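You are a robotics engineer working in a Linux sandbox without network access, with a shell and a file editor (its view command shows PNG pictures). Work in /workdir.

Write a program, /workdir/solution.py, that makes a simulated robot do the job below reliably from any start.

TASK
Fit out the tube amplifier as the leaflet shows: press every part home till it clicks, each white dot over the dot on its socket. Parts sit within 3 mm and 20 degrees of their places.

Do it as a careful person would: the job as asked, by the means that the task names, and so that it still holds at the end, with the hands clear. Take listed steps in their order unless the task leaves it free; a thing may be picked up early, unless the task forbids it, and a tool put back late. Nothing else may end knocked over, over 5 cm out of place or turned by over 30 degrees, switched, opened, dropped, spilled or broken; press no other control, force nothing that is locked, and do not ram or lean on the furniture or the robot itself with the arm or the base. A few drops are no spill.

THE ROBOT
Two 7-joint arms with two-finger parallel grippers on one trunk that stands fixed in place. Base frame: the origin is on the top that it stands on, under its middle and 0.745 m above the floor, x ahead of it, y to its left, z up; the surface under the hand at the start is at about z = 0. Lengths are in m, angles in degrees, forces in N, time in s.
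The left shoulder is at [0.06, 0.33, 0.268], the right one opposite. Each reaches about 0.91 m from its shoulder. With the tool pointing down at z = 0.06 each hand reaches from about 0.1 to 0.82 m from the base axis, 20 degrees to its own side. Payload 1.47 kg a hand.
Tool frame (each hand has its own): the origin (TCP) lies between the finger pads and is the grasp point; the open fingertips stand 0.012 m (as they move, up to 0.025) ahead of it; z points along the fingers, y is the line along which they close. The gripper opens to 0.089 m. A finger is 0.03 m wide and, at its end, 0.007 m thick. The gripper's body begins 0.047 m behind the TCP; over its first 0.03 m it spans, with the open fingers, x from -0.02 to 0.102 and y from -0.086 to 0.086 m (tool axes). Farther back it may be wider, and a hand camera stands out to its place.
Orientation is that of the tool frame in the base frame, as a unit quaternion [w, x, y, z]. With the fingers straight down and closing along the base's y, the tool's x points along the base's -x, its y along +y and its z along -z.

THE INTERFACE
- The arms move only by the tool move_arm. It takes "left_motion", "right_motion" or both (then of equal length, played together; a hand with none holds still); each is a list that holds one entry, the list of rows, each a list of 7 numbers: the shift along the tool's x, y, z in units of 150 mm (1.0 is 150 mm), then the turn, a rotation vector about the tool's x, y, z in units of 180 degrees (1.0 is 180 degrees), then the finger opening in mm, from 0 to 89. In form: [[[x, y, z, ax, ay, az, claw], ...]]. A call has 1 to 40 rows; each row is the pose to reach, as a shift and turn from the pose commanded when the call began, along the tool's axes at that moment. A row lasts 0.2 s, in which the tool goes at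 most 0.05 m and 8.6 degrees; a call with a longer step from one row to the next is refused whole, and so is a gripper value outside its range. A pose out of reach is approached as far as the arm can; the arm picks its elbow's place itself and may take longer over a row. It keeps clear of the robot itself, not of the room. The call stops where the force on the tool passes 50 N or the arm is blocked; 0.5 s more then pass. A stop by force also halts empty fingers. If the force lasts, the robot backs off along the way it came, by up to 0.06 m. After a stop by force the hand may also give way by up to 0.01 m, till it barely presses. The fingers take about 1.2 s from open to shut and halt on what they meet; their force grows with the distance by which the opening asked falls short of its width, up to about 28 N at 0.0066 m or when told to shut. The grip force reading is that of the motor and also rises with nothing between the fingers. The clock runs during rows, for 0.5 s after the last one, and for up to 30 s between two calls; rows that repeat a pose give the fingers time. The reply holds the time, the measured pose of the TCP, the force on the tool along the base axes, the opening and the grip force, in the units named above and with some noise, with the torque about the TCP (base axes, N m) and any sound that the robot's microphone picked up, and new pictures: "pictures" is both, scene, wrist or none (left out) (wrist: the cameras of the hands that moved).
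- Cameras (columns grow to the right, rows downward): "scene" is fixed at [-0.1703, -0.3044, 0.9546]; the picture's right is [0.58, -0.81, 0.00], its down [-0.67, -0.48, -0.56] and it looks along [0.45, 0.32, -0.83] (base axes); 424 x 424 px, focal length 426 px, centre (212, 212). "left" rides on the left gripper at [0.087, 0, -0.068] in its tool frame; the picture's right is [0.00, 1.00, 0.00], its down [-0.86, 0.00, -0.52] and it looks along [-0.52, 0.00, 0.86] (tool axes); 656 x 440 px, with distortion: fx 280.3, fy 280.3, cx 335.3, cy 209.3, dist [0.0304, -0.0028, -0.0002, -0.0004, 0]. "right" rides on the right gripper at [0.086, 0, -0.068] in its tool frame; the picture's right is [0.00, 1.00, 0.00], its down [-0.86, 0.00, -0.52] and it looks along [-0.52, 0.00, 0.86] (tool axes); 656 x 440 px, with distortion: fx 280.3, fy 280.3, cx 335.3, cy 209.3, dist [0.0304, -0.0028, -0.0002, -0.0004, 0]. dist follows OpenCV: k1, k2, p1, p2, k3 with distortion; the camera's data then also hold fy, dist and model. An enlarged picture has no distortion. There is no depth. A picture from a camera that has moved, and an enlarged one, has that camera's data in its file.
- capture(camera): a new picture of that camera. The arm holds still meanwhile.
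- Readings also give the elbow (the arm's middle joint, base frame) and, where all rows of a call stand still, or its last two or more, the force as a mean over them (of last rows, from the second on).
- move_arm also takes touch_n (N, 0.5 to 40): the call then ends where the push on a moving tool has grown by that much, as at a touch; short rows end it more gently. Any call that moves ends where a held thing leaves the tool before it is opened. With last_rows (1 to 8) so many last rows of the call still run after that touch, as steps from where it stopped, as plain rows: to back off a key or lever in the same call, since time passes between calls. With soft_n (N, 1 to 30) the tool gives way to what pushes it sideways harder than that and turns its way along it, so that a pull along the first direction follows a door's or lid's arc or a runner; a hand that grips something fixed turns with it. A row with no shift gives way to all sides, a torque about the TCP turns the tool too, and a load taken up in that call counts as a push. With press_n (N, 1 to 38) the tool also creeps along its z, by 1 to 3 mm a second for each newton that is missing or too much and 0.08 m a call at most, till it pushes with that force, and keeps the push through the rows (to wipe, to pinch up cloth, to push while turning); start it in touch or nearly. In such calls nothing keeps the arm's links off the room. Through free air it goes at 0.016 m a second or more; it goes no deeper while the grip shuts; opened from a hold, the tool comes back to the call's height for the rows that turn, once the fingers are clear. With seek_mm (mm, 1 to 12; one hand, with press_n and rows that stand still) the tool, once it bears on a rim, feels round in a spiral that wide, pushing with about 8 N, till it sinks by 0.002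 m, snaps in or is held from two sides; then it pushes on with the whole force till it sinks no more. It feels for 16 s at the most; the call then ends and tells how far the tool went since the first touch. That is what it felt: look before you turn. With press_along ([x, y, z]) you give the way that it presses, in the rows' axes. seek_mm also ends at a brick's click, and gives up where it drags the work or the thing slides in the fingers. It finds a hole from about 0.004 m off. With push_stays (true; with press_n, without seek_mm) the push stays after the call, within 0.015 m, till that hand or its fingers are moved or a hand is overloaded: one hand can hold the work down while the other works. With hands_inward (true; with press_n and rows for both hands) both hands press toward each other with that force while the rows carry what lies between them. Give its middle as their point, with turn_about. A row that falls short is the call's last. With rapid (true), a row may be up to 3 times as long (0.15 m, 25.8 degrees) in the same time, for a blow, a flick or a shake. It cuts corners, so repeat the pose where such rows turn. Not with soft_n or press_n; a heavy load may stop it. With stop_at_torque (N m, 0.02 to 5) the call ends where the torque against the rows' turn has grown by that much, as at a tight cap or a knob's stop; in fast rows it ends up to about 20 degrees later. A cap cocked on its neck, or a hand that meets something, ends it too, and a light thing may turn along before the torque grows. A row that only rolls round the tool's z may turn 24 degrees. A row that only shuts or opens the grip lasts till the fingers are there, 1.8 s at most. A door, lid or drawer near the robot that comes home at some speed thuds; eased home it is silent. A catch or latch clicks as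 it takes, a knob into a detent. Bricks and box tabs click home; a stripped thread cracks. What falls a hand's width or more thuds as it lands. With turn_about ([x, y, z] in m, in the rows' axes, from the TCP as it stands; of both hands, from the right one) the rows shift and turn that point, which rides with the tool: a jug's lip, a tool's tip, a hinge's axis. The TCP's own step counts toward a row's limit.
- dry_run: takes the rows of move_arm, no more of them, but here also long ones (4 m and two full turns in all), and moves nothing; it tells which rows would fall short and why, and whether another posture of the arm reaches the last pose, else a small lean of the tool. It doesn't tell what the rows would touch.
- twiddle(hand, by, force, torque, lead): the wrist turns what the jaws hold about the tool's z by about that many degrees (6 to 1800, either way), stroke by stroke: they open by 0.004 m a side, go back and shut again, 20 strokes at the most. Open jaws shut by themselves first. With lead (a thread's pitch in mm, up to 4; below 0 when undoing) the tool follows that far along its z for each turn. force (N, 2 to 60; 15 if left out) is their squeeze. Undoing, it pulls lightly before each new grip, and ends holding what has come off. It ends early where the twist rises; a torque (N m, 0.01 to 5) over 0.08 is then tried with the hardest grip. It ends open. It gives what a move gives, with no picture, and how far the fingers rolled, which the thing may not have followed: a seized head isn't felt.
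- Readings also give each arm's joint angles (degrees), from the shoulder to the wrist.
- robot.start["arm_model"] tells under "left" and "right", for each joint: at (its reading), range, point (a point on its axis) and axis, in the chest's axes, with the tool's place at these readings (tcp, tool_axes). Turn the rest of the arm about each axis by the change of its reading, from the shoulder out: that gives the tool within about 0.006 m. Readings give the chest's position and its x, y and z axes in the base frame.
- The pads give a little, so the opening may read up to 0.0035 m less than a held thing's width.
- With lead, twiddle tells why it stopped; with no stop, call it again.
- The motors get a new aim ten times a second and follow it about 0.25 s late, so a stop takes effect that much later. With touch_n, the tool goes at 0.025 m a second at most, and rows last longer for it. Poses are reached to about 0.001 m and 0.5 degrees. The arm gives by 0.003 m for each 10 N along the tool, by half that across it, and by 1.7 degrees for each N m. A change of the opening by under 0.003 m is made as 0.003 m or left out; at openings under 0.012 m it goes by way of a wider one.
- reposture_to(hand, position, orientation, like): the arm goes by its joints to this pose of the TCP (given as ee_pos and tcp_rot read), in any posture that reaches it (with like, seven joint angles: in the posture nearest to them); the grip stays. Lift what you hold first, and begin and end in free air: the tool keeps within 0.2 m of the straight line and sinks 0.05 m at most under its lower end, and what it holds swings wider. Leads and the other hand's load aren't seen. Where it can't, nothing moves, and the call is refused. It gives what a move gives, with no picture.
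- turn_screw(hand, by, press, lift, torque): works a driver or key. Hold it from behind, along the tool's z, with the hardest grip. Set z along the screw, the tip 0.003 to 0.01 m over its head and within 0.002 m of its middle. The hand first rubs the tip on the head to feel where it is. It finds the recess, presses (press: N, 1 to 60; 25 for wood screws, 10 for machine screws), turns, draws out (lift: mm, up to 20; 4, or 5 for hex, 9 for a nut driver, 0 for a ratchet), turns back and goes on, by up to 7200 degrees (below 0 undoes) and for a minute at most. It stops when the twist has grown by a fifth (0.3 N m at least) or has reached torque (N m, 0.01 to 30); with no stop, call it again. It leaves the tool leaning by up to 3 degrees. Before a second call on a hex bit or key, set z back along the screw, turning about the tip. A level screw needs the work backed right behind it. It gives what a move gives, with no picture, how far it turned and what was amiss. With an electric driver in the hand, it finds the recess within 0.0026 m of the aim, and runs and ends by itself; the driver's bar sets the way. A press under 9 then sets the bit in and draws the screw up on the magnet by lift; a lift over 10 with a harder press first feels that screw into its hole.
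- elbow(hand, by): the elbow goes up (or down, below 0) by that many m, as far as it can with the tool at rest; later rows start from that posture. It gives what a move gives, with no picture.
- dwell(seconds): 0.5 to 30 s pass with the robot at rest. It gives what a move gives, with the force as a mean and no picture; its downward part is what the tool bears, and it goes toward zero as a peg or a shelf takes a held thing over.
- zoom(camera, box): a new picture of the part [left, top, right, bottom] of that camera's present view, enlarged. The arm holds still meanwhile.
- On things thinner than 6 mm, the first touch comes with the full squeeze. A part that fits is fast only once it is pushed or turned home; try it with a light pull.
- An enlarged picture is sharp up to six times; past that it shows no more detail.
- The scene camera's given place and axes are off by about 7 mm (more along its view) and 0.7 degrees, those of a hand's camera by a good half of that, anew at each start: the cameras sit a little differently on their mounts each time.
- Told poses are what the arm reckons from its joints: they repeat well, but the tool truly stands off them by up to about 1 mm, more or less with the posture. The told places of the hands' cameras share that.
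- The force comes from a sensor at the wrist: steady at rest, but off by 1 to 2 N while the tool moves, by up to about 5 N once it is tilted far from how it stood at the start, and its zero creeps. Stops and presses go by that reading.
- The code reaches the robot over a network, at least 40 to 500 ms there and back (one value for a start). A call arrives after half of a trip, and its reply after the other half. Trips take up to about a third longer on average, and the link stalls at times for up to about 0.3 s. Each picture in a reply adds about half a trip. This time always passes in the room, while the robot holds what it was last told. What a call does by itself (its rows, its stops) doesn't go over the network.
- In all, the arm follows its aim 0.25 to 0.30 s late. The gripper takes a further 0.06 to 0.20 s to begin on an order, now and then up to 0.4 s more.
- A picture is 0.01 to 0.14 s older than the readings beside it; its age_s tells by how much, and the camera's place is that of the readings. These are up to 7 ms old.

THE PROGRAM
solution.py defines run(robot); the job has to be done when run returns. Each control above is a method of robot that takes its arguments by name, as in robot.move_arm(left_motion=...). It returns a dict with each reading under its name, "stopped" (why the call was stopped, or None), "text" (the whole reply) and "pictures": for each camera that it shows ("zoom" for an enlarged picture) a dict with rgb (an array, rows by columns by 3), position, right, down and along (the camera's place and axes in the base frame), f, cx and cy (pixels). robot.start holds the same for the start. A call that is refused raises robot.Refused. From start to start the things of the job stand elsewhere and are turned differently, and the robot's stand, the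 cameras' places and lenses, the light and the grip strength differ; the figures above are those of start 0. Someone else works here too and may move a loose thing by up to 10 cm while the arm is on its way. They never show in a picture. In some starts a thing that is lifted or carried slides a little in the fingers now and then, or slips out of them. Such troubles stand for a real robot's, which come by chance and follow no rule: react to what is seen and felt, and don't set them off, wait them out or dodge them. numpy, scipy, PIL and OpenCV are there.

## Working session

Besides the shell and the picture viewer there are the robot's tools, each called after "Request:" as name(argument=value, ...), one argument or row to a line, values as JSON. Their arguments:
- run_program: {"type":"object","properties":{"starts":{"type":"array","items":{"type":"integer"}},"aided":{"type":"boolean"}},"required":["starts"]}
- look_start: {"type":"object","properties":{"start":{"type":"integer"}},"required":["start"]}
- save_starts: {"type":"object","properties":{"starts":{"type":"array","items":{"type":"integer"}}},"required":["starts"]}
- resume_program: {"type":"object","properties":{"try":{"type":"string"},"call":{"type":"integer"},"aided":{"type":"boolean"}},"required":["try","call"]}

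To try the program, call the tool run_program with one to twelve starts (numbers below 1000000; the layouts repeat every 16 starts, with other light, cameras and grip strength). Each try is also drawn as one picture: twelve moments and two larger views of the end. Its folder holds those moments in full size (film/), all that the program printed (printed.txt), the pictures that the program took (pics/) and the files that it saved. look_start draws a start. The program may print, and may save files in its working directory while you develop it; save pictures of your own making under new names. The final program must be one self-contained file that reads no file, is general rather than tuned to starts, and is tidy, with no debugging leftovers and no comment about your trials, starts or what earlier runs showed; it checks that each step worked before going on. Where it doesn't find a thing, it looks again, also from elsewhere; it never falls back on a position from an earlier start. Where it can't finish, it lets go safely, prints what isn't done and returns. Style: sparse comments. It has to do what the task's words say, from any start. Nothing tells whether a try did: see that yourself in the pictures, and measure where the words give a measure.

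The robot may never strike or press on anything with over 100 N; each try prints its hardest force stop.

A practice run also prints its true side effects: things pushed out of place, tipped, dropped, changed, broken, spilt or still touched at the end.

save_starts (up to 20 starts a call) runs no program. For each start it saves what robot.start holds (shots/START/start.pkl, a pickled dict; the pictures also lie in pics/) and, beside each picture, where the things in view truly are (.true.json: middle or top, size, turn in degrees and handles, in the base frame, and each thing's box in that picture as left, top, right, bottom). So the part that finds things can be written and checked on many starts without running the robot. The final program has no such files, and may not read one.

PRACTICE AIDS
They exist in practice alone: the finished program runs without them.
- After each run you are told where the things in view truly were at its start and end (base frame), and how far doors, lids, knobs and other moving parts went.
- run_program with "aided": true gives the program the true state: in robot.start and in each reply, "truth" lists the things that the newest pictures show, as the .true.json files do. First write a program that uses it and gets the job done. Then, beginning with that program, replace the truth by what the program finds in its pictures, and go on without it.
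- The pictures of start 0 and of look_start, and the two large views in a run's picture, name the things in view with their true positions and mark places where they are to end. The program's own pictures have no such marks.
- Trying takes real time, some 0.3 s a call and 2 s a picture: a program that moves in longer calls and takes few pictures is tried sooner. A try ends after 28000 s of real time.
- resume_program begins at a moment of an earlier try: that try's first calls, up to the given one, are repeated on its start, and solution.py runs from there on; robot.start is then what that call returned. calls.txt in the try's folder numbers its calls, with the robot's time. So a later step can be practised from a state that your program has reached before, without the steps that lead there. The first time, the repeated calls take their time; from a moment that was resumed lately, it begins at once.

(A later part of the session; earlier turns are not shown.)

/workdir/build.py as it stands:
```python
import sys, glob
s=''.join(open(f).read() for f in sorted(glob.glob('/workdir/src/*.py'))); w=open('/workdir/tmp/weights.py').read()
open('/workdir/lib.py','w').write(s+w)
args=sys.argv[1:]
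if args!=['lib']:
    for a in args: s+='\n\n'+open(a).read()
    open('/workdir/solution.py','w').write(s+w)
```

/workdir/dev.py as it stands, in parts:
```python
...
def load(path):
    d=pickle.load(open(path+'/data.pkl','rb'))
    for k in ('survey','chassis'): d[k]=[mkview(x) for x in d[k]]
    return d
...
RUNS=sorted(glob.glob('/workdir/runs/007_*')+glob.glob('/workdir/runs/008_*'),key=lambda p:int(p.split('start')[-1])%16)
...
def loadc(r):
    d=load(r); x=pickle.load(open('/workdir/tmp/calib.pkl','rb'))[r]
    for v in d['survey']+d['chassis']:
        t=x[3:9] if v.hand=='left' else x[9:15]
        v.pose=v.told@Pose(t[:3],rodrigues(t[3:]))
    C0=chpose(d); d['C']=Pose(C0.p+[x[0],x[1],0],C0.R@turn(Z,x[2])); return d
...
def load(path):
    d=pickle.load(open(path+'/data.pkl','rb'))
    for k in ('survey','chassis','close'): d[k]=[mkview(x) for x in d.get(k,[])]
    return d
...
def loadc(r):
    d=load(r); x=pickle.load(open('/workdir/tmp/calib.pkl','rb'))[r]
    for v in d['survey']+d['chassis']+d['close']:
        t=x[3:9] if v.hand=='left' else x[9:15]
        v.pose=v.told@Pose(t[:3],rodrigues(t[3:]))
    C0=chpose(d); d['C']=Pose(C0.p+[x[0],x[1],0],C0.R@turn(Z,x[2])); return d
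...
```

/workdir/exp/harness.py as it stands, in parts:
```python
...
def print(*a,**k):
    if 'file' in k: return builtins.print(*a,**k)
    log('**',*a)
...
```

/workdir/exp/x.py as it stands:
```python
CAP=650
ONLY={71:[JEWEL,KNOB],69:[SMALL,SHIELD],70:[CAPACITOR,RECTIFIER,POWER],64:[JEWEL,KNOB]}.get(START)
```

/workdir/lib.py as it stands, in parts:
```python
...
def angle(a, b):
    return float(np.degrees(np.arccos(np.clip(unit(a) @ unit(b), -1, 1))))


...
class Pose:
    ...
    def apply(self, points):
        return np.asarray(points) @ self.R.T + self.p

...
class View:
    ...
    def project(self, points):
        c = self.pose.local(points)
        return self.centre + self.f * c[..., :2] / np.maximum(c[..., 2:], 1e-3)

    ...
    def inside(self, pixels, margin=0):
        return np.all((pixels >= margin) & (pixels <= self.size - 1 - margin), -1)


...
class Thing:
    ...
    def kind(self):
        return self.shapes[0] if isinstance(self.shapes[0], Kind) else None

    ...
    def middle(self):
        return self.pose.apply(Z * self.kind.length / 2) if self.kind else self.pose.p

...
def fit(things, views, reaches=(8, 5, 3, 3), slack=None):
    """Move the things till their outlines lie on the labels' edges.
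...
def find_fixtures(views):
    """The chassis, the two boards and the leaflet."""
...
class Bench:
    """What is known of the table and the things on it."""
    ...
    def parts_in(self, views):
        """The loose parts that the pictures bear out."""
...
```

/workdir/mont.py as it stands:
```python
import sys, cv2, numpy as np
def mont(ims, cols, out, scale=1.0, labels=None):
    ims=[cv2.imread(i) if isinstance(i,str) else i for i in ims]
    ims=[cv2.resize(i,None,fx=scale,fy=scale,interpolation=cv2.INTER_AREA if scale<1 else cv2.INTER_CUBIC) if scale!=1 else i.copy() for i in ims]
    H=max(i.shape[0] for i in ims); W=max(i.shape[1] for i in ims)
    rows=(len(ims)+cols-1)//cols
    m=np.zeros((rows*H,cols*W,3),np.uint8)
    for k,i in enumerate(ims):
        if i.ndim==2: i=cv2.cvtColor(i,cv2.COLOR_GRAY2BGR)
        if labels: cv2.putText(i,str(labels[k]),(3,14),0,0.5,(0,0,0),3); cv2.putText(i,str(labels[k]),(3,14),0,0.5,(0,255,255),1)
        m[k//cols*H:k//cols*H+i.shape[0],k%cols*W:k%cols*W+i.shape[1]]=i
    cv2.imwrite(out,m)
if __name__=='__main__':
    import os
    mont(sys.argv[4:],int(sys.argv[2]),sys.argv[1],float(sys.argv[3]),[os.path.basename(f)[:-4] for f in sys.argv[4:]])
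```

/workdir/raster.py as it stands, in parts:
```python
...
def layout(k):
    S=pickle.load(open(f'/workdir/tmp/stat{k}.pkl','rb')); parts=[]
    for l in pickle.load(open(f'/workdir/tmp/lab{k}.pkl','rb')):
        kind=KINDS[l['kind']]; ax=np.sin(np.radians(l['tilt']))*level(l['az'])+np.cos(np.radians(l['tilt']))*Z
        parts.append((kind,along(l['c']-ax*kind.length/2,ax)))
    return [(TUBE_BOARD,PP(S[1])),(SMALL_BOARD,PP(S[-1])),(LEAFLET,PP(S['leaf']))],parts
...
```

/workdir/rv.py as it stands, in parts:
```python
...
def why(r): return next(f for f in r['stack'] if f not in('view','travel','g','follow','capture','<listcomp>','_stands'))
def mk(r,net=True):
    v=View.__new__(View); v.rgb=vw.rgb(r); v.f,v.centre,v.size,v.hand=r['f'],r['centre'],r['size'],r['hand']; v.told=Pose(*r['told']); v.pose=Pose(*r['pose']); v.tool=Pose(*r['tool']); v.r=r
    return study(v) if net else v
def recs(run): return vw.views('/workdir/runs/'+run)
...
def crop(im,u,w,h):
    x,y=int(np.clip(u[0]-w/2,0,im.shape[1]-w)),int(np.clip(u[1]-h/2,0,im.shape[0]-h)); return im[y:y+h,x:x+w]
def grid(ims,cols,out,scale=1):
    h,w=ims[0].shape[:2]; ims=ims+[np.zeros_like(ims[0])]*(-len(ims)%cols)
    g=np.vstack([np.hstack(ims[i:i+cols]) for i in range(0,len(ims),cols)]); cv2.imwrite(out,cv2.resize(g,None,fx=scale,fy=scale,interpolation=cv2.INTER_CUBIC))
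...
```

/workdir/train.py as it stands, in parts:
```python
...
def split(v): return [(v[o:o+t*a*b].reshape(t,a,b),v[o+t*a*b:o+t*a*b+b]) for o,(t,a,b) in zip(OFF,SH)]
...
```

```bash
cd /workdir; while pgrep -f "train.py net[6]" >/dev/null; do sleep 10; [ $SECONDS -gt 560 ] && break; done; tail -1 tmp/net6.log; cat pack.py; cat tmp/evs.py; ls runs
```

```text
24500 [0.4778 0.1069 0.1002 0.0666] 4289
import sys, lzma, base64, numpy as np, train
V=np.load(sys.argv[1]); q,ints,sc=train.quant(V); b=b''
for (w,bias),n,s in zip(train.split(q),ints,sc): b+=bytes(w.shape)+np.r_[s,bias.astype(np.float16)].astype(np.float32).tobytes()+n.tobytes()
t=base64.b85encode(lzma.compress(b,filters=[dict(id=lzma.FILTER_LZMA2,preset=9,lc=0,lp=0,pb=0,nice_len=2,depth=1,mf=lzma.MF_HC3,mode=lzma.MODE_NORMAL)])).decode()
open('/workdir/tmp/weights.py','w').write('\n\n# The layers of Net, packed.\nWEIGHTS = """\n'+''.join(t[i:i+120]+'\n' for i in range(0,len(t),120))+'"""\n'); print(len(t))
import sys; sys.path.insert(0,'/workdir')
from raster import *; import time
def compare(found,parts,tag,views):
    found=list(found); errs=[]
    for kd,P in parts:
        m=P.apply([0,0,kd.length/2]); c=[(np.linalg.norm(f.middle-m),i) for i,f in enumerate(found)]
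        if not c or min(c)[0]>.02: print(tag,'MISSING',kd.name,m.round(2)); continue
        f=found.pop(min(c)[1]); e=min(c)[0]*1000; a=angle(f.pose.axis,P.axis); errs.append((e,min(a,180-a)))
        if f.kind is not kd or e>4 or a>(8 if kd.waists else 15): print(tag,kd.name,'as',f.kind.name,m.round(2),f'err {e:.1f} ang {a:.0f} sup {f.support:.2f} sense {sense(f,views):.2f}')
    for f in found: print(tag,'EXTRA',f.kind.name,f.middle.round(3),f'sup {f.support:.2f} n {f.matched}')
    return np.array(errs)
if __name__=='__main__':
  for n in map(int,sys.argv[1:]):
    d=load(RUNS[n]); C=loadc(RUNS[n])['C']; fx,parts=layout(n%16); V=d['survey']; t0=time.process_time()
    for v in V: study(v)
    t1=time.process_time()
    ch=Thing(CHASSIS,locate(CHASSIS,V,range(0,360,5))); b1=Thing(TUBE_BOARD,locate(TUBE_BOARD,V,range(0,360,5))); b2=Thing(SMALL_BOARD,locate(SMALL_BOARD,V,range(0,360,5),[b1])); lf=Thing(LEAFLET,locate(LEAFLET_FOOT,V,range(-130,-49,4)))
    F=[ch,b1,b2,lf]; t2=time.process_time()
    fit(F,V,(16,10,6,4),(.006,.012)); t3=time.process_time()
    found=find_parts(V); t4=time.process_time(); fit(found,V,(10,8,5)); fit(F+found,V,(5,3,3),(.006,.012)); t5=time.process_time()
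    e=compare(found,parts,n,V)
    print(n,'fix',*['%.1f/%.1f/%.2f'%(1000*t.pose.gap(P)[0],t.pose.gap(P)[1],t.support) for t,P in zip(F,[C]+[p for _,p in fx])],'parts',np.median(e,0).round(1),'t',np.diff([t0,t1,t2,t3,t4,t5]).round(1))
003_start1
004_start1
005_start1
006_start1
007_start0
007_start3
007_start6
007_start8
008_start17
008_start18
008_start20
008_start21
008_start23
008_start25
008_start26
008_start27
008_start28
008_start29
008_start30
008_start31
010_start0
011_start0
012_start0
013_start0
014_start0
015_start32
015_start33
015_start34
015_start35
015_start36
015_start37
015_start38
015_start39
016_start40
016_start41
016_start42
016_start43
016_start44
016_start45
016_start46
016_start47
017_start0
017_start1
018_start0
018_start1
019_start1
020_start48
020_start49
020_start51
020_start54
022_start48
023_start48
024_start48
025_start0
026_start0
027_start52
027_start55
027_start56
027_start67
028_start0
029_start64
029_start69
029_start70
029_start71
```

```bash
cd /workdir; while ! grep -q '^30000' tmp/net6.log; do sleep 10; [ $SECONDS -gt 560 ] && break; done; tail -1 tmp/net6.log
```

```text
24500 [0.4778 0.1069 0.1002 0.0666] 4289
```

```bash
cd /workdir; while ! grep -q '^30000' tmp/net6.log; do sleep 5; [ $SECONDS -gt 560 ] && break; done; sleep 3; tail -1 tmp/net6.log
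```

```text
24500 [0.4778 0.1069 0.1002 0.0666] 4289
```

```bash
cd /workdir; cat > waitfor.sh <<'E'
#!/bin/bash
# waitfor.sh PATTERN FILE
for i in $(seq 112); do grep -q "$1" $2 && break; sleep 5; done; tail -1 $2; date
E
chmod +x waitfor.sh; ./waitfor.sh '^30000' tmp/net6.log
```

```text
28500 [0.4099 0.1048 0.0976 0.0611] 4859
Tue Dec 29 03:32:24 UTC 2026
```

```bash
cd /workdir; ./waitfor.sh '^30000' tmp/net6.log
```

```text
30000 [0.4014 0.1034 0.0941 0.0599] 5057
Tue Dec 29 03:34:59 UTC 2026
```

```bash
cd /workdir; export OMP_NUM_THREADS=1; sleep 3; cp tmp/weights.py tmp/weights5.py; python3 pack.py tmp/net6.npy; python3 build.py lib
cat > tmp/evk.py <<'E'
import sys; sys.path.insert(0,'/workdir')
from rv import *
from raster import layout
# survey + close looks of harness runs against the layout labels
for run in sys.argv[1:]:
    n=int(run.split('start')[-1]); fx,parts=layout(n%16); R=recs(run); S=[r for r in R if why(r)=='sweep' or why(r)=='survey'][:18]
    V=[mk(r) for r in S]
    for v in V: v.pose=v.told
    B=Bench([]); B.fixtures=find_fixtures(V); fit(B.fixtures,V,(16,10,6,4),slack=(.006,.012)); B.loose=B.parts_in(V); fit(B.fixtures+B.loose,V,(5,3,3),slack=(.006,.012))
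    found=list(B.loose); print(run,n%16,len(found))
    for kd,P in parts:
        m=P.apply([0,0,kd.length/2]); c=[(np.linalg.norm(f.middle-m),i) for i,f in enumerate(found)]
        if not c or min(c)[0]>.02: print('  MISSING',kd.name,m.round(2)); continue
        f=found.pop(min(c)[1]); e=min(c)[0]*1000; a=angle(f.pose.axis,P.axis)
        if f.kind is not kd or e>3 or a>8 or (not kd.waists and angle(P.axis,Z)>5): print('  ',kd.name,'as',f.kind.name,f'tilt {angle(P.axis,Z):.0f} est {f.tilt:.0f} err {e:.1f} ang {a:.0f} sup {f.support:.2f}')
    for f in found: print('  EXTRA',f.kind.name,f.middle.round(3),f'sup {f.support:.2f} n {f.matched}')
E
python3 tmp/evk.py 027_start67 027_start52 020_start49 020_start51 & python3 inhand.py 029_start69 029_start70 027_start55 027_start56; wait
```

```text
84475
027_start67 3 17
   power tube as power tube tilt 0 est 1 err 3.6 ang 1 sup 0.72
   small tube as small tube tilt 90 est 91 err 3.2 ang 1 sup 0.93
   knob as knob tilt 87 est 83 err 0.5 ang 5 sup 0.94
   knob as knob tilt 33 est 29 err 2.1 ang 6 sup 0.94
   pilot jewel as pilot jewel tilt 90 est 74 err 0.4 ang 16 sup 0.98
027_start52 4 17
   knob as knob tilt 87 est 88 err 1.6 ang 175 sup 0.90
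('inspect', 'capacitor') 2 rms nominal [3.5 1.1 1.6 2.3] est [0.5 0.4 1.8 0.7] max [0.5 0.5 2.1 0.8]
('inspect', 'power tube') 5 rms nominal [0.5 1.4 2.4 1.4] est [0.2 0.2 2.3 0.7] max [0.4 0.4 3.5 1.2]
('inspect', 'rectifier tube') 14 rms nominal [0.5 0.7 1.5 1.2] est [0.4 0.6 0.7 1. ] max [0.7 1.4 1.9 2.1]
('inspect', 'shield') 3 rms nominal [2.2 0.7 1.4 1.9] est [0.7 0.3 2.1 1.2] max [1.3 0.4 3.  1.5]
('inspect', 'small tube') 5 rms nominal [4.3 0.7 1.5 6.7] est [4.  0.6 1.1 6.2] max [ 8.7  0.9  1.4 12.9]
('pass_over', 'capacitor') 2 rms nominal [1.8 1.8 5.7 4.5] est [3.2 2.  0.6 2.6] max [3.6 2.4 0.8 3.3]
('pass_over', 'power tube') 5 rms nominal [1.2 0.6 2.1 3.4] est [0.9 0.8 0.9 3.1] max [1.2 1.5 1.6 5.1]
('pass_over', 'rectifier tube') 2 rms nominal [0.2 0.5 0.4 0.8] est [1.1 1.1 1.4 1.4] max [1.1 1.3 1.7 1.9]
('pass_over', 'shield') 4 rms nominal [1.1 0.8 3.6 5.1] est [0.7 1.2 3.2 4.9] max [0.9 1.7 6.3 8.2]
('pass_over', 'small tube') 12 rms nominal [ 5.9  1.2  2.4 10.4] est [ 5.9  1.1  2.  10.2] max [16.9  2.2  4.1 28.6]Traceback (most recent call last):
  File "/workdir/tmp/evk.py", line 6, in <module>
    n=int(run.split('start')[-1]); fx,parts=layout(n%16); R=recs(run); S=[r for r in R if why(r)=='sweep' or why(r)=='survey'][:18]
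                                                            ~~~~^^^^^
  File "/workdir/rv.py", line 12, in recs
    def recs(run): return vw.views('/workdir/runs/'+run)
                          ~~~~~~~~^^^^^^^^^^^^^^^^^^^^^^
  File "/workdir/vw.py", line 3, in views
    f=open(d+'/views.pkl','rb'); V=[]
FileNotFoundError: [Errno 2] No such file or directory: '/workdir/runs/020_start49/views.pkl'
```

```bash
cd /workdir; export OMP_NUM_THREADS=1; cat > tmp/a.py <<'E'
import sys; sys.path.insert(0,'/workdir')
from rv import *
from raster import layout, loadc, RUNS
ims=[]
for lay,runs in((4,(4,20)),(9,(9,25)),(3,(3,19))):
    fx,parts=layout(lay)
    for kd,P in parts:
        if kd.waists or angle(P.axis,Z)<60: continue
        m=P.apply(Z*kd.length/2)
        for n in runs[:1]:
            d=loadc(RUNS[n]); V=d['survey']+d['close']; cams=pickle.load(open(RUNS[n]+'/cams.pkl','rb')); cams=cams[:len(d['survey'])]+cams[len(d['survey'])+len(d['chassis']):]
            for v,c in zip(V,cams): v.pose=Pose(*c)
            V=[v for v in V if v.inside(v.project(m),30)]; V.sort(key=lambda v:np.linalg.norm(v.pose.p-m)/v.f)
            for v in V[:6]:
                u=v.project(m); s=int(v.f*.025/np.linalg.norm(v.pose.p-m)); im=cv2.resize(crop(np.ascontiguousarray(v.rgb[...,::-1]),u,2*s,2*s),(160,160),interpolation=cv2.INTER_CUBIC)
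                t=(v.project(P.apply(Z*.022))-u)*80/s+80; cv2.circle(im,tuple(t.astype(int).tolist()),3,(0,255,0),-1); ims.append(im)
            ims+=[ims[0]*0]*(-len(ims)%6)
grid(ims,6,'tmp/m.png')
E
python3 tmp/a.py
```

```text
(no output)
```

View /workdir/tmp/m.png

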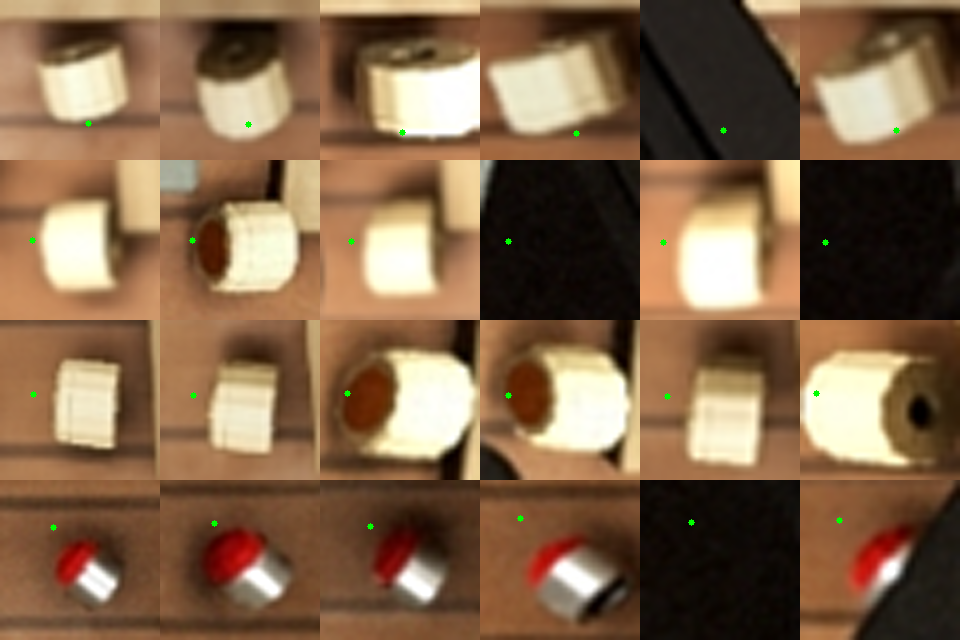

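```bash
cd /workdir; echo "CAP=2300" > exp/x.py; python3 build.py exp/harness.py exp/x.py; free -m
```

```text
               total        used        free      shared  buff/cache   available
Mem:            3984         362        2695          13        1155        3622
Swap:              0           0           0
```

Request:
run_program(
  starts=[80,81,82,83,84,85,87,88,89,90,93,94],
  aided=true,
)

```text
start 80: the program ran to its end; ended at 2165 s after 1326 calls; force stops 0; side effects: none; picture: runs/030_start80/film.png
truly, at the start (base frame, m): tube amplifier chassis middle [0.297, 0.159, 0.059], turned 177.0 degrees; black power tube middle [0.42, 0.554, 0.06], turned -82.0 degrees; black power tube middle [0.37, 0.578, 0.024], turned 15.0 degrees; black power tube middle [0.42, 0.422, 0.06], turned -60.0 degrees; black power tube middle [0.263, 0.341, 0.026], turned -132.0 degrees; brown rectifier tube middle [0.266, 0.47, 0.029], turned 137.0 degrees; blue capacitor middle [0.276, 0.557, 0.026], turned 54.0 degrees; blue capacitor middle [0.36, 0.291, 0.016], turned -73.0 degrees; small radio tube middle [0.347, -0.285, 0.02], turned -171.0 degrees; tube shield middle [0.331, -0.05, 0.024], turned -7.0 degrees; small radio tube middle [0.367, -0.119, 0.021], turned 121.0 degrees; tube shield middle [0.464, -0.132, 0.024], turned 8.0 degrees; small radio tube middle [0.285, -0.13, 0.021], turned 150.0 degrees; tube shield middle [0.572, -0.269, 0.014], turned 2.0 degrees; amplifier knob middle [0.22, -0.156, 0.019], turned -129.0 degrees; amplifier knob middle [0.271, -0.028, 0.019], turned -24.0 degrees
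truly, at the end (base frame, m): tube amplifier chassis middle [0.297, 0.159, 0.059], turned 177.0 degrees; black power tube middle [0.404, 0.145, 0.094], turned 174.0 degrees; black power tube middle [0.241, 0.155, 0.094], turned 177.0 degrees; black power tube middle [0.352, 0.148, 0.094], turned 173.0 degrees; black power tube middle [0.189, 0.158, 0.094], turned 177.0 degrees; brown rectifier tube middle [0.297, 0.151, 0.099], turned 178.0 degrees; blue capacitor middle [0.19, 0.209, 0.082], turned 174.0 degrees; blue capacitor middle [0.409, 0.196, 0.082], turned 179.0 degrees; tube shield middle [0.299, 0.199, 0.077], turned -173.0 degrees; tube shield middle [0.245, 0.203, 0.077], turned 154.0 degrees; tube shield middle [0.354, 0.196, 0.077], turned 128.0 degrees; amplifier knob middle [0.302, 0.241, 0.057], turned -111.0 degrees; amplifier knob middle [0.357, 0.238, 0.057], turned -167.0 degrees; amplifier knob middle [0.247, 0.245, 0.057], turned 3.0 degrees; pilot lamp jewel middle [0.192, 0.251, 0.057], turned 111.0 degrees; first tube amplifier parts board middle [0.335, 0.455, 0.011], turned -90.0 degrees
cpu 93 t 2165 MB 255 clicked xxxxxxxxxxxxxxxxx

start 81: the program ran to its end; ended at 2303 s after 1457 calls; force stops 0; side effects: ta knob3 is still touched; picture: runs/030_start81/film.png
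truly, at the start (base frame, m): tube amplifier chassis middle [0.282, 0.137, 0.059], turned -91.0 degrees; black power tube middle [0.577, 0.525, 0.016], turned -179.0 degrees; black power tube middle [0.42, 0.488, 0.06], turned -115.0 degrees; black power tube middle [0.417, 0.38, 0.037], turned 90.0 degrees; black power tube middle [0.501, 0.392, 0.017], turned -23.0 degrees; brown rectifier tube middle [0.295, 0.356, 0.029], turned 11.0 degrees; blue capacitor middle [0.335, 0.535, 0.048], turned -68.0 degrees; blue capacitor middle [0.289, 0.521, 0.026], turned 20.0 degrees; small radio tube middle [0.306, -0.19, 0.021], turned -176.0 degrees; tube shield middle [0.569, -0.201, 0.014], turned 179.0 degrees; small radio tube middle [0.459, -0.003, 0.011], turned -1.0 degrees; tube shield middle [0.347, -0.109, 0.024], turned -55.0 degrees; small radio tube middle [0.39, -0.118, 0.021], turned 180.0 degrees; tube shield middle [0.344, -0.26, 0.024], turned -56.0 degrees; amplifier knob middle [0.227, -0.135, 0.019], turned -179.0 degrees; amplifier knob middle [0.276, -0.126, 0.019], turned 169.0 degrees
truly, at the end (base frame, m): tube amplifier chassis middle [0.282, 0.137, 0.059], turned -91.0 degrees; black power tube middle [0.289, 0.029, 0.094], turned -89.0 degrees; black power tube middle [0.291, 0.245, 0.094], turned -92.0 degrees; black power tube middle [0.29, 0.193, 0.094], turned -88.0 degrees; black power tube middle [0.289, 0.081, 0.094], turned -89.0 degrees; brown rectifier tube middle [0.29, 0.137, 0.099], turned -84.0 degrees; blue capacitor middle [0.239, 0.247, 0.082], turned -87.0 degrees; blue capacitor middle [0.237, 0.027, 0.082], turned -90.0 degrees; tube shield middle [0.242, 0.137, 0.078], turned 95.0 degrees; tube shield middle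 [0.241, 0.082, 0.078], turned 112.0 degrees; tube shield middle [0.242, 0.192, 0.077], turned -66.0 degrees; amplifier knob middle [0.2, 0.193, 0.057], turned 152.0 degrees; amplifier knob middle [0.2, 0.138, 0.057], turned 108.0 degrees; amplifier knob middle [0.333, -0.06, 0.189], turned 85.0 degrees; pilot lamp jewel middle [0.172, 0.508, 0.009], turned -54.0 degrees; second tube amplifier parts board middle [0.335, -0.155, 0.011], turned -90.0 degrees
cpu 77 t 2301 MB 253 clicked xxxxxxxxxxxxxx.x.

start 82: the program ran to its end; ended at 2083 s after 1346 calls; force stops 1, the hardest at 50 N; side effects: none; picture: runs/030_start82/film.png
truly, at the start (base frame, m): tube amplifier chassis middle [0.315, -0.05, 0.059], turned -90.0 degrees; black power tube middle [0.416, 0.376, 0.06], turned -80.0 degrees; black power tube middle [0.414, 0.257, 0.036], turned 95.0 degrees; black power tube middle [0.322, 0.148, 0.026], turned 90.0 degrees; black power tube middle [0.28, 0.224, 0.026], turned -167.0 degrees; brown rectifier tube middle [0.524, 0.283, 0.019], turned -18.0 degrees; blue capacitor middle [0.549, 0.186, 0.017], turned 141.0 degrees; blue capacitor middle [0.267, 0.344, 0.027], turned 118.0 degrees; small radio tube middle [0.456, -0.297, 0.02], turned -151.0 degrees; tube shield middle [0.289, -0.229, 0.024], turned 108.0 degrees; small radio tube middle [0.422, -0.23, 0.02], turned -127.0 degrees; tube shield middle [0.293, -0.304, 0.024], turned 98.0 degrees; small radio tube middle [0.466, -0.247, 0.02], turned 33.0 degrees; tube shield middle [0.335, -0.356, 0.024], turned 104.0 degrees; amplifier knob middle [0.198, -0.245, 0.019], turned -147.0 degrees; amplifier knob middle [0.229, -0.317, 0.019], turned -21.0 degrees
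truly, at the end (base frame, m): tube amplifier chassis middle [0.315, -0.05, 0.059], turned -90.0 degrees; black power tube middle [0.323, 0.006, 0.094], turned -88.0 degrees; black power tube middle [0.322, -0.106, 0.094], turned -92.0 degrees; black power tube middle [0.323, 0.058, 0.094], turned -92.0 degrees; black power tube middle [0.322, -0.158, 0.094], turned -91.0 degrees; brown rectifier tube middle [0.323, -0.05, 0.099], turned -93.0 degrees; blue capacitor middle [0.271, 0.061, 0.082], turned -90.0 degrees; blue capacitor middle [0.27, -0.159, 0.082], turned -91.0 degrees; tube shield middle [0.274, -0.104, 0.077], turned 69.0 degrees; tube shield middle [0.275, -0.049, 0.077], turned 7.0 degrees; tube shield middle [0.275, 0.006, 0.077], turned -29.0 degrees; amplifier knob middle [0.233, -0.049, 0.057], turned 83.0 degrees; amplifier knob middle [0.233, 0.006, 0.057], turned -12.0 degrees; amplifier knob middle [0.232, -0.104, 0.057], turned -77.0 degrees; pilot lamp jewel middle [0.229, -0.159, 0.057], turned -36.0 degrees; second tube amplifier parts board middle [0.335, -0.355, 0.011], turned -90.0 degrees
cpu 91 t 2083 MB 254 clicked xxxxxxxxxxxxxxxxx

start 83: the program ran to its end; ended at 2302 s after 1523 calls; force stops 0; side effects: ta shield3 is still touched; picture: runs/030_start83/film.png
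truly, at the start (base frame, m): tube amplifier chassis middle [0.309, 0.107, 0.059], turned 8.0 degrees; black power tube middle [0.456, 0.534, 0.025], turned 142.0 degrees; black power tube middle [0.469, 0.44, 0.025], turned 144.0 degrees; black power tube middle [0.42, 0.372, 0.06], turned -60.0 degrees; black power tube middle [0.416, 0.304, 0.037], turned -86.0 degrees; brown rectifier tube middle [0.287, 0.419, 0.029], turned -29.0 degrees; blue capacitor middle [0.377, 0.433, 0.027], turned 174.0 degrees; blue capacitor middle [0.293, 0.289, 0.027], turned 56.0 degrees; small radio tube middle [0.319, -0.316, 0.021], turned 69.0 degrees; tube shield middle [0.396, -0.061, 0.019], turned -150.0 degrees; small radio tube middle [0.484, -0.145, 0.017], turned 39.0 degrees; tube shield middle [0.299, -0.213, 0.024], turned -67.0 degrees; small radio tube middle [0.318, -0.272, 0.021], turned 128.0 degrees; tube shield middle [0.364, -0.25, 0.024], turned 172.0 degrees; amplifier knob middle [0.216, -0.072, 0.012], turned 0.0 degrees; amplifier knob middle [0.188, -0.266, 0.014], turned -81.0 degrees
truly, at the end (base frame, m): tube amplifier chassis middle [0.309, 0.107, 0.059], turned 8.0 degrees; black power tube middle [0.364, 0.123, 0.094], turned 5.0 degrees; black power tube middle [0.253, 0.107, 0.094], turned 6.0 degrees; black power tube middle [0.201, 0.1, 0.094], turned 6.0 degrees; black power tube middle [0.415, 0.131, 0.094], turned 5.0 degrees; brown rectifier tube middle [0.308, 0.115, 0.099], turned 9.0 degrees; blue capacitor middle [0.425, 0.079, 0.082], turned 10.0 degrees; blue capacitor middle [0.208, 0.047, 0.082], turned 9.0 degrees; small radio tube middle [0.261, 0.06, 0.077], turned -51.0 degrees; tube shield middle [0.315, 0.068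, 0.077], turned 82.0 degrees; small radio tube middle [0.315, 0.068, 0.077], turned 171.0 degrees; tube shield middle [0.369, 0.076, 0.078], turned -176.0 degrees; tube shield middle [0.321, -0.036, 0.258], turned -168.0 degrees; amplifier knob middle [0.176, -0.188, 0.009], turned -145.0 degrees; amplifier knob middle [0.216, -0.072, 0.012], turned 0.0 degrees; amplifier knob middle [0.188, -0.266, 0.014], turned -81.0 degrees
cpu 87 t 2301 MB 260 clicked xxxxxxxxxxxx.....

start 84: the program ran to its end; ended at 2302 s after 1729 calls; force stops 0; side effects: none; picture: runs/030_start84/film.png
truly, at the start (base frame, m): tube amplifier chassis middle [0.21, 0.125, 0.059], turned -174.0 degrees; black power tube middle [0.411, 0.505, 0.026], turned -177.0 degrees; black power tube middle [0.365, 0.433, 0.06], turned -117.0 degrees; black power tube middle [0.502, 0.42, 0.016], turned -168.0 degrees; black power tube middle [0.36, 0.301, 0.06], turned -98.0 degrees; brown rectifier tube middle [0.231, 0.431, 0.029], turned -159.0 degrees; blue capacitor middle [0.306, 0.632, 0.017], turned -101.0 degrees; blue capacitor middle [0.224, 0.332, 0.027], turned 164.0 degrees; small radio tube middle [0.419, -0.138, 0.02], turned -180.0 degrees; tube shield middle [0.244, -0.179, 0.024], turned -162.0 degrees; small radio tube middle [0.292, 0.01, 0.01], turned 95.0 degrees; tube shield middle [0.321, -0.302, 0.024], turned -38.0 degrees; small radio tube middle [0.31, -0.204, 0.02], turned 167.0 degrees; tube shield middle [0.249, -0.333, 0.024], turned 22.0 degrees; amplifier knob middle [0.128, -0.11, 0.012], turned 109.0 degrees; amplifier knob middle [0.175, -0.205, 0.019], turned 177.0 degrees
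truly, at the end (base frame, m): tube amplifier chassis middle [0.21, 0.125, 0.059], turned -174.0 degrees; black power tube middle [0.155, 0.111, 0.094], turned -171.0 degrees; black power tube middle [0.318, 0.129, 0.094], turned -165.0 degrees; black power tube middle [0.103, 0.105, 0.094], turned -169.0 degrees; black power tube middle [0.266, 0.123, 0.094], turned -168.0 degrees; brown rectifier tube middle [0.211, 0.117, 0.099], turned -166.0 degrees; blue capacitor middle [0.314, 0.181, 0.082], turned -169.0 degrees; blue capacitor middle [0.096, 0.157, 0.082], turned -170.0 degrees; tube shield middle [0.206, 0.165, 0.078], turned -128.0 degrees; tube shield middle [0.26, 0.171, 0.078], turned -175.0 degrees; tube shield middle [0.151, 0.159, 0.077], turned 155.0 degrees; amplifier knob middle [0.256, 0.212, 0.057], turned -153.0 degrees; amplifier knob middle [0.303, -0.234, 0.022], turned -28.0 degrees; amplifier knob middle [0.101, -0.215, 0.009], turned -97.0 degrees; pilot lamp jewel middle [0.15, 0.478, 0.019], turned 31.0 degrees; second tube amplifier parts board middle [0.285, -0.205, 0.011], turned -90.0 degrees
cpu 114 t 2301 MB 271 clicked xxxxxxxxxxxxx..x.

start 85: the program ran to its end; ended at 1677 s after 1118 calls; force stops 0; side effects: none; picture: runs/030_start85/film.png
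truly, at the start (base frame, m): tube amplifier chassis middle [0.295, 0.149, 0.059], turned -92.0 degrees; black power tube middle [0.505, 0.511, 0.017], turned -99.0 degrees; black power tube middle [0.572, 0.417, 0.016], turned -10.0 degrees; black power tube middle [0.31, 0.326, 0.026], turned 86.0 degrees; black power tube middle [0.33, 0.453, 0.036], turned 83.0 degrees; brown rectifier tube middle [0.254, 0.401, 0.029], turned 167.0 degrees; blue capacitor middle [0.239, 0.554, 0.027], turned 173.0 degrees; blue capacitor middle [0.462, 0.247, 0.016], turned 114.0 degrees; small radio tube middle [0.54, -0.162, 0.011], turned -172.0 degrees; tube shield middle [0.358, -0.034, 0.024], turned 61.0 degrees; small radio tube middle [0.292, -0.131, 0.021], turned 122.0 degrees; tube shield middle [0.477, -0.112, 0.023], turned 69.0 degrees; small radio tube middle [0.456, -0.063, 0.02], turned -8.0 degrees; tube shield middle [0.377, -0.109, 0.024], turned 14.0 degrees; amplifier knob middle [0.248, -0.03, 0.019], turned -109.0 degrees; amplifier knob middle [0.152, -0.081, 0.009], turned 97.0 degrees
truly, at the end (base frame, m): tube amplifier chassis middle [0.295, 0.149, 0.059], turned -92.0 degrees; black power tube middle [0.3, 0.041, 0.094], turned -93.0 degrees; black power tube middle [0.306, 0.257, 0.094], turned -91.0 degrees; black power tube middle [0.305, 0.205, 0.094], turned -94.0 degrees; black power tube middle [0.301, 0.093, 0.094], turned -92.0 degrees; brown rectifier tube middle [0.303, 0.149, 0.099], turned -94.0 degrees; blue capacitor middle [0.254, 0.26, 0.082], turned -88.0 degrees; blue capacitor middle [0.247, 0.04, 0.082], turned -90.0 degrees; tube shield middle [0.257, 0.205, 0.077], turned -107.0 degrees; tube shield middle [0.255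, 0.15, 0.078], turned 55.0 degrees; tube shield middle [0.253, 0.095, 0.078], turned 81.0 degrees; amplifier knob middle [0.211, 0.096, 0.057], turned -71.0 degrees; amplifier knob middle [0.215, 0.206, 0.057], turned -138.0 degrees; amplifier knob middle [0.213, 0.151, 0.057], turned 116.0 degrees; pilot lamp jewel middle [0.207, 0.041, 0.057], turned 0.0 degrees; first tube amplifier parts board middle [0.324, 0.453, 0.011], turned -92.0 degrees
cpu 78 t 1677 MB 240 clicked xxxxxxxxxxxxxxxxx

start 87: the program ran to its end; ended at 2304 s after 1489 calls; force stops 0; side effects: none; picture: runs/030_start87/film.png
truly, at the start (base frame, m): tube amplifier chassis middle [0.238, 0.006, 0.059], turned -90.0 degrees; black power tube middle [0.528, 0.298, 0.016], turned -1.0 degrees; black power tube middle [0.245, 0.348, 0.026], turned -5.0 degrees; black power tube middle [0.33, 0.238, 0.026], turned -6.0 degrees; black power tube middle [0.222, 0.42, 0.026], turned 111.0 degrees; brown rectifier tube middle [0.362, 0.519, 0.019], turned -124.0 degrees; blue capacitor middle [0.439, 0.393, 0.024], turned 1.0 degrees; blue capacitor middle [0.269, 0.178, 0.027], turned 92.0 degrees; small radio tube middle [0.294, -0.162, 0.017], turned 122.0 degrees; tube shield middle [0.474, -0.306, 0.014], turned -11.0 degrees; small radio tube middle [0.349, -0.158, 0.016], turned 49.0 degrees; tube shield middle [0.439, -0.414, 0.021], turned -1.0 degrees; small radio tube middle [0.251, -0.282, 0.02], turned -169.0 degrees; tube shield middle [0.281, -0.341, 0.024], turned -177.0 degrees; amplifier knob middle [0.22, -0.226, 0.019], turned 139.0 degrees; amplifier knob middle [0.174, -0.233, 0.019], turned -72.0 degrees
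truly, at the end (base frame, m): tube amplifier chassis middle [0.238, 0.005, 0.059], turned -89.0 degrees; black power tube middle [0.247, -0.102, 0.094], turned -88.0 degrees; black power tube middle [0.245, 0.114, 0.094], turned -83.0 degrees; black power tube middle [0.245, 0.062, 0.094], turned -86.0 degrees; black power tube middle [0.246, -0.05, 0.094], turned -89.0 degrees; brown rectifier tube middle [0.246, 0.006, 0.099], turned -91.0 degrees; blue capacitor middle [0.194, -0.105, 0.082], turned -86.0 degrees; blue capacitor middle [0.193, 0.115, 0.082], turned -85.0 degrees; tube shield middle [0.198, -0.049, 0.078], turned -58.0 degrees; tube shield middle [0.198, 0.005, 0.077], turned 57.0 degrees; tube shield middle [0.197, 0.06, 0.077], turned 146.0 degrees; amplifier knob middle [0.156, 0.005, 0.057], turned -11.0 degrees; amplifier knob middle [0.155, 0.06, 0.057], turned -122.0 degrees; pilot lamp jewel middle [0.401, 0.101, 0.009], turned 52.0 degrees; tube amplifier leaflet middle [0.552, 0.0, 0.133], turned -90.0 degrees; first tube amplifier parts board middle [0.285, 0.305, 0.011], turned -90.0 degrees
cpu 105 t 2303 MB 248 clicked xxxxxxxxxxxxxxxx.

start 88: the program ran to its end; ended at 2303 s after 1793 calls; force stops 0; side effects: ta knob3 is still touched; picture: runs/030_start88/film.png
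truly, at the start (base frame, m): tube amplifier chassis middle [0.206, -0.033, 0.059], turned 180.0 degrees; black power tube middle [0.224, 0.184, 0.026], turned 52.0 degrees; black power tube middle [0.369, 0.317, 0.037], turned -96.0 degrees; black power tube middle [0.224, 0.09, 0.016], turned -92.0 degrees; black power tube middle [0.366, 0.157, 0.06], turned -98.0 degrees; brown rectifier tube middle [0.18, 0.268, 0.029], turned -89.0 degrees; blue capacitor middle [0.228, 0.375, 0.027], turned -109.0 degrees; blue capacitor middle [0.387, 0.065, 0.017], turned -99.0 degrees; small radio tube middle [0.34, -0.351, 0.021], turned -1.0 degrees; tube shield middle [0.416, -0.465, 0.024], turned 108.0 degrees; small radio tube middle [0.273, -0.159, 0.011], turned -56.0 degrees; tube shield middle [0.185, -0.173, 0.014], turned -32.0 degrees; small radio tube middle [0.253, -0.341, 0.02], turned -23.0 degrees; tube shield middle [0.249, -0.455, 0.024], turned -114.0 degrees; amplifier knob middle [0.178, -0.291, 0.019], turned -113.0 degrees; amplifier knob middle [0.18, -0.345, 0.019], turned -177.0 degrees
truly, at the end (base frame, m): 
cpu 222 t 2302 MB 510 clicked x.xxxxxxxx.xx....

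start 89: the program ran to its end; ended at 2303 s after 1584 calls; force stops 2, the hardest at 51 N; side effects: none; picture: runs/030_start89/film.png
truly, at the start (base frame, m): tube amplifier chassis middle [0.315, 0.15, 0.059], turned -90.0 degrees; black power tube middle [0.399, 0.699, 0.016], turned 62.0 degrees; black power tube middle [0.561, 0.637, 0.016], turned -150.0 degrees; black power tube middle [0.58, 0.547, 0.016], turned 35.0 degrees; black power tube middle [0.448, 0.28, 0.015], turned -133.0 degrees; brown rectifier tube middle [0.274, 0.489, 0.029], turned -60.0 degrees; blue capacitor middle [0.277, 0.577, 0.027], turned 63.0 degrees; blue capacitor middle [0.38, 0.372, 0.027], turned 20.0 degrees; small radio tube middle [0.457, -0.063, 0.021], turned 174.0 degrees; tube shield middle [0.467, -0.161, 0.024], turned -19.0 degrees; small radio tube middle [0.512, -0.294, 0.011], turned 149.0 degrees; tube shield middle [0.371, -0.143, 0.024], turned -145.0 degrees; small radio tube middle [0.39, -0.274, 0.02], turned -154.0 degrees; tube shield middle [0.366, -0.215, 0.024], turned -122.0 degrees; amplifier knob middle [0.192, -0.013, 0.012], turned 9.0 degrees; amplifier knob middle [0.277, -0.123, 0.019], turned 120.0 degrees
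truly, at the end (base frame, m): tube amplifier chassis middle [0.315, 0.15, 0.059], turned -90.0 degrees; black power tube middle [0.323, 0.042, 0.094], turned -91.0 degrees; black power tube middle [0.323, 0.206, 0.094], turned -90.0 degrees; black power tube middle [0.323, 0.094, 0.094], turned -89.0 degrees; black power tube middle [0.323, 0.258, 0.094], turned -90.0 degrees; brown rectifier tube middle [0.323, 0.15, 0.099], turned -87.0 degrees; blue capacitor middle [0.271, 0.04, 0.082], turned -91.0 degrees; blue capacitor middle [0.27, 0.26, 0.082], turned -93.0 degrees; tube shield middle [0.275, 0.095, 0.078], turned 76.0 degrees; tube shield middle [0.275, 0.15, 0.078], turned 127.0 degrees; tube shield middle [0.275, 0.205, 0.078], turned -62.0 degrees; amplifier knob middle [0.321, -0.06, 0.022], turned 91.0 degrees; amplifier knob middle [0.233, 0.205, 0.057], turned -97.0 degrees; amplifier knob middle [0.233, 0.095, 0.057], turned -83.0 degrees; pilot lamp jewel middle [0.262, 0.395, 0.019], turned -62.0 degrees; second tube amplifier parts board middle [0.339, -0.159, 0.011], turned -91.0 degrees
cpu 85 t 2301 MB 264 clicked xxxxxxxxxxxxx.xx.

start 90: the program ran to its end; ended at 2301 s after 1478 calls; force stops 0; side effects: ta knob3 is still touched; picture: runs/030_start90/film.png
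truly, at the start (base frame, m): tube amplifier chassis middle [0.251, -0.005, 0.059], turned -92.0 degrees; black power tube middle [0.325, 0.218, 0.025], turned -177.0 degrees; black power tube middle [0.537, 0.299, 0.016], turned 15.0 degrees; black power tube middle [0.503, 0.497, 0.016], turned -141.0 degrees; black power tube middle [0.461, 0.231, 0.02], turned 84.0 degrees; brown rectifier tube middle [0.225, 0.347, 0.029], turned 161.0 degrees; blue capacitor middle [0.328, 0.343, 0.026], turned 5.0 degrees; small radio tube middle [0.335, -0.187, 0.02], turned 116.0 degrees; tube shield middle [0.227, -0.246, 0.024], turned -157.0 degrees; small radio tube middle [0.4, -0.391, 0.02], turned 178.0 degrees; tube shield middle [0.264, -0.416, 0.024], turned 4.0 degrees; small radio tube middle [0.41, -0.318, 0.02], turned -162.0 degrees; tube shield middle [0.31, -0.254, 0.024], turned -135.0 degrees; amplifier knob middle [0.23, -0.184, 0.019], turned 130.0 degrees; amplifier knob middle [0.244, -0.358, 0.019], turned 21.0 degrees; tube amplifier leaflet middle [0.545, 0.0, 0.133], turned -90.0 degrees
truly, at the end (base frame, m): tube amplifier chassis middle [0.251, -0.005, 0.059], turned -92.0 degrees; black power tube middle [0.261, 0.051, 0.094], turned -93.0 degrees; black power tube middle [0.263, 0.103, 0.094], turned -93.0 degrees; black power tube middle [0.256, -0.113, 0.094], turned -96.0 degrees; brown rectifier tube middle [0.259, -0.005, 0.099], turned -96.0 degrees; blue capacitor middle [0.204, -0.113, 0.082], turned -94.0 degrees; blue capacitor middle [0.211, 0.106, 0.082], turned -101.0 degrees; tube shield middle [0.211, -0.004, 0.077], turned -115.0 degrees; tube shield middle [0.213, 0.051, 0.078], turned 89.0 degrees; tube shield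 middle [0.21, -0.059, 0.077], turned -43.0 degrees; amplifier knob middle [0.167, -0.247, 0.019], turned -132.0 degrees; amplifier knob middle [0.17, -0.002, 0.057], turned 141.0 degrees; amplifier knob middle [0.168, -0.057, 0.058], turned 56.0 degrees; second tube amplifier parts board middle [0.285, -0.305, 0.011], turned -90.0 degrees; tube amplifier leaflet middle [0.545, 0.0, 0.133], turned -90.0 degrees; first tube amplifier parts board middle [0.285, 0.305, 0.011], turned -90.0 degrees
cpu 94 t 2300 MB 257 clicked xxxxxxxxxxxxxx...

start 93: the program ran to its end; ended at 1754 s after 1303 calls; force stops 0; side effects: none; picture: runs/030_start93/film.png
truly, at the start (base frame, m): tube amplifier chassis middle [0.332, 0.12, 0.059], turned 175.0 degrees; black power tube middle [0.42, 0.504, 0.06], turned -82.0 degrees; black power tube middle [0.578, 0.433, 0.016], turned 146.0 degrees; black power tube middle [0.388, 0.257, 0.022], turned 16.0 degrees; black power tube middle [0.42, 0.306, 0.06], turned -96.0 degrees; brown rectifier tube middle [0.338, 0.375, 0.04], turned 115.0 degrees; blue capacitor middle [0.33, 0.535, 0.027], turned -102.0 degrees; blue capacitor middle [0.286, 0.288, 0.026], turned 40.0 degrees; small radio tube middle [0.378, -0.159, 0.02], turned -145.0 degrees; tube shield middle [0.333, -0.329, 0.024], turned 87.0 degrees; small radio tube middle [0.367, -0.067, 0.017], turned 58.0 degrees; tube shield middle [0.452, -0.287, 0.024], turned -177.0 degrees; small radio tube middle [0.38, -0.311, 0.02], turned 175.0 degrees; tube shield middle [0.319, -0.19, 0.024], turned -140.0 degrees; amplifier knob middle [0.273, -0.272, 0.019], turned 157.0 degrees; pilot lamp jewel middle [0.237, 0.451, 0.019], turned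 29.0 degrees
truly, at the end (base frame, m): tube amplifier chassis middle [0.331, 0.12, 0.059], turned 175.0 degrees; black power tube middle [0.274, 0.117, 0.094], turned 171.0 degrees; black power tube middle [0.222, 0.122, 0.094], turned 173.0 degrees; black power tube middle [0.438, 0.103, 0.094], turned 170.0 degrees; black power tube middle [0.386, 0.107, 0.094], turned 162.0 degrees; brown rectifier tube middle [0.33, 0.112, 0.099], turned 173.0 degrees; blue capacitor middle [0.444, 0.154, 0.082], turned 170.0 degrees; blue capacitor middle [0.225, 0.173, 0.082], turned 171.0 degrees; tube shield middle [0.389, 0.155, 0.077], turned -149.0 degrees; tube shield middle [0.334, 0.16, 0.077], turned 106.0 degrees; tube shield middle [0.279, 0.165, 0.077], turned 170.0 degrees; amplifier knob middle [0.338, 0.202, 0.057], turned -159.0 degrees; amplifier knob middle [0.393, 0.197, 0.057], turned 113.0 degrees; amplifier knob middle [0.283, 0.207, 0.057], turned -85.0 degrees; pilot lamp jewel middle [0.228, 0.214, 0.057], turned -6.0 degrees; first tube amplifier parts board middle [0.335, 0.405, 0.011], turned -90.0 degrees
cpu 78 t 1754 MB 266 clicked xxxxxxxxxxxxxxxxx

start 94: the program ran to its end; ended at 2016 s after 1462 calls; force stops 0; side effects: none; picture: runs/030_start94/film.png
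truly, at the start (base frame, m): tube amplifier chassis middle [0.321, 0.044, 0.059], turned 2.0 degrees; black power tube middle [0.578, 0.445, 0.016], turned -1.0 degrees; black power tube middle [0.382, 0.389, 0.026], turned 30.0 degrees; black power tube middle [0.548, 0.285, 0.016], turned 164.0 degrees; black power tube middle [0.268, 0.466, 0.025], turned -167.0 degrees; brown rectifier tube middle [0.287, 0.264, 0.029], turned 10.0 degrees; blue capacitor middle [0.331, 0.483, 0.026], turned -84.0 degrees; blue capacitor middle [0.343, 0.167, 0.016], turned 92.0 degrees; small radio tube middle [0.335, -0.083, 0.011], turned 79.0 degrees; tube shield middle [0.313, -0.166, 0.024], turned -2.0 degrees; small radio tube middle [0.373, -0.285, 0.021], turned -5.0 degrees; tube shield middle [0.426, -0.128, 0.024], turned -110.0 degrees; small radio tube middle [0.366, -0.219, 0.021], turned 174.0 degrees; tube shield middle [0.473, -0.283, 0.024], turned -45.0 degrees; amplifier knob middle [0.221, -0.185, 0.019], turned -161.0 degrees; amplifier knob middle [0.156, -0.2, 0.009], turned -85.0 degrees
truly, at the end (base frame, m): tube amplifier chassis middle [0.321, 0.044, 0.059], turned 2.0 degrees; black power tube middle [0.213, 0.048, 0.094], turned 2.0 degrees; black power tube middle [0.265, 0.05, 0.094], turned 4.0 degrees; black power tube middle [0.429, 0.057, 0.094], turned -1.0 degrees; black power tube middle [0.377, 0.055, 0.094], turned 1.0 degrees; brown rectifier tube middle [0.321, 0.052, 0.099], turned 1.0 degrees; blue capacitor middle [0.433, 0.004, 0.082], turned 3.0 degrees; blue capacitor middle [0.213, -0.003, 0.082], turned -2.0 degrees; tube shield middle [0.323, 0.004, 0.077], turned -163.0 degrees; tube shield middle [0.268, 0.002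, 0.078], turned -120.0 degrees; tube shield middle [0.378, 0.007, 0.077], turned 127.0 degrees; amplifier knob middle [0.27, -0.04, 0.057], turned 121.0 degrees; amplifier knob middle [0.325, -0.038, 0.057], turned 62.0 degrees; amplifier knob middle [0.38, -0.035, 0.057], turned -167.0 degrees; pilot lamp jewel middle [0.435, -0.036, 0.057], turned 133.0 degrees; first tube amplifier parts board middle [0.335, 0.355, 0.011], turned -90.0 degrees
cpu 123 t 2016 MB 282 clicked xxxxxxxxxxxxxxxxx
```

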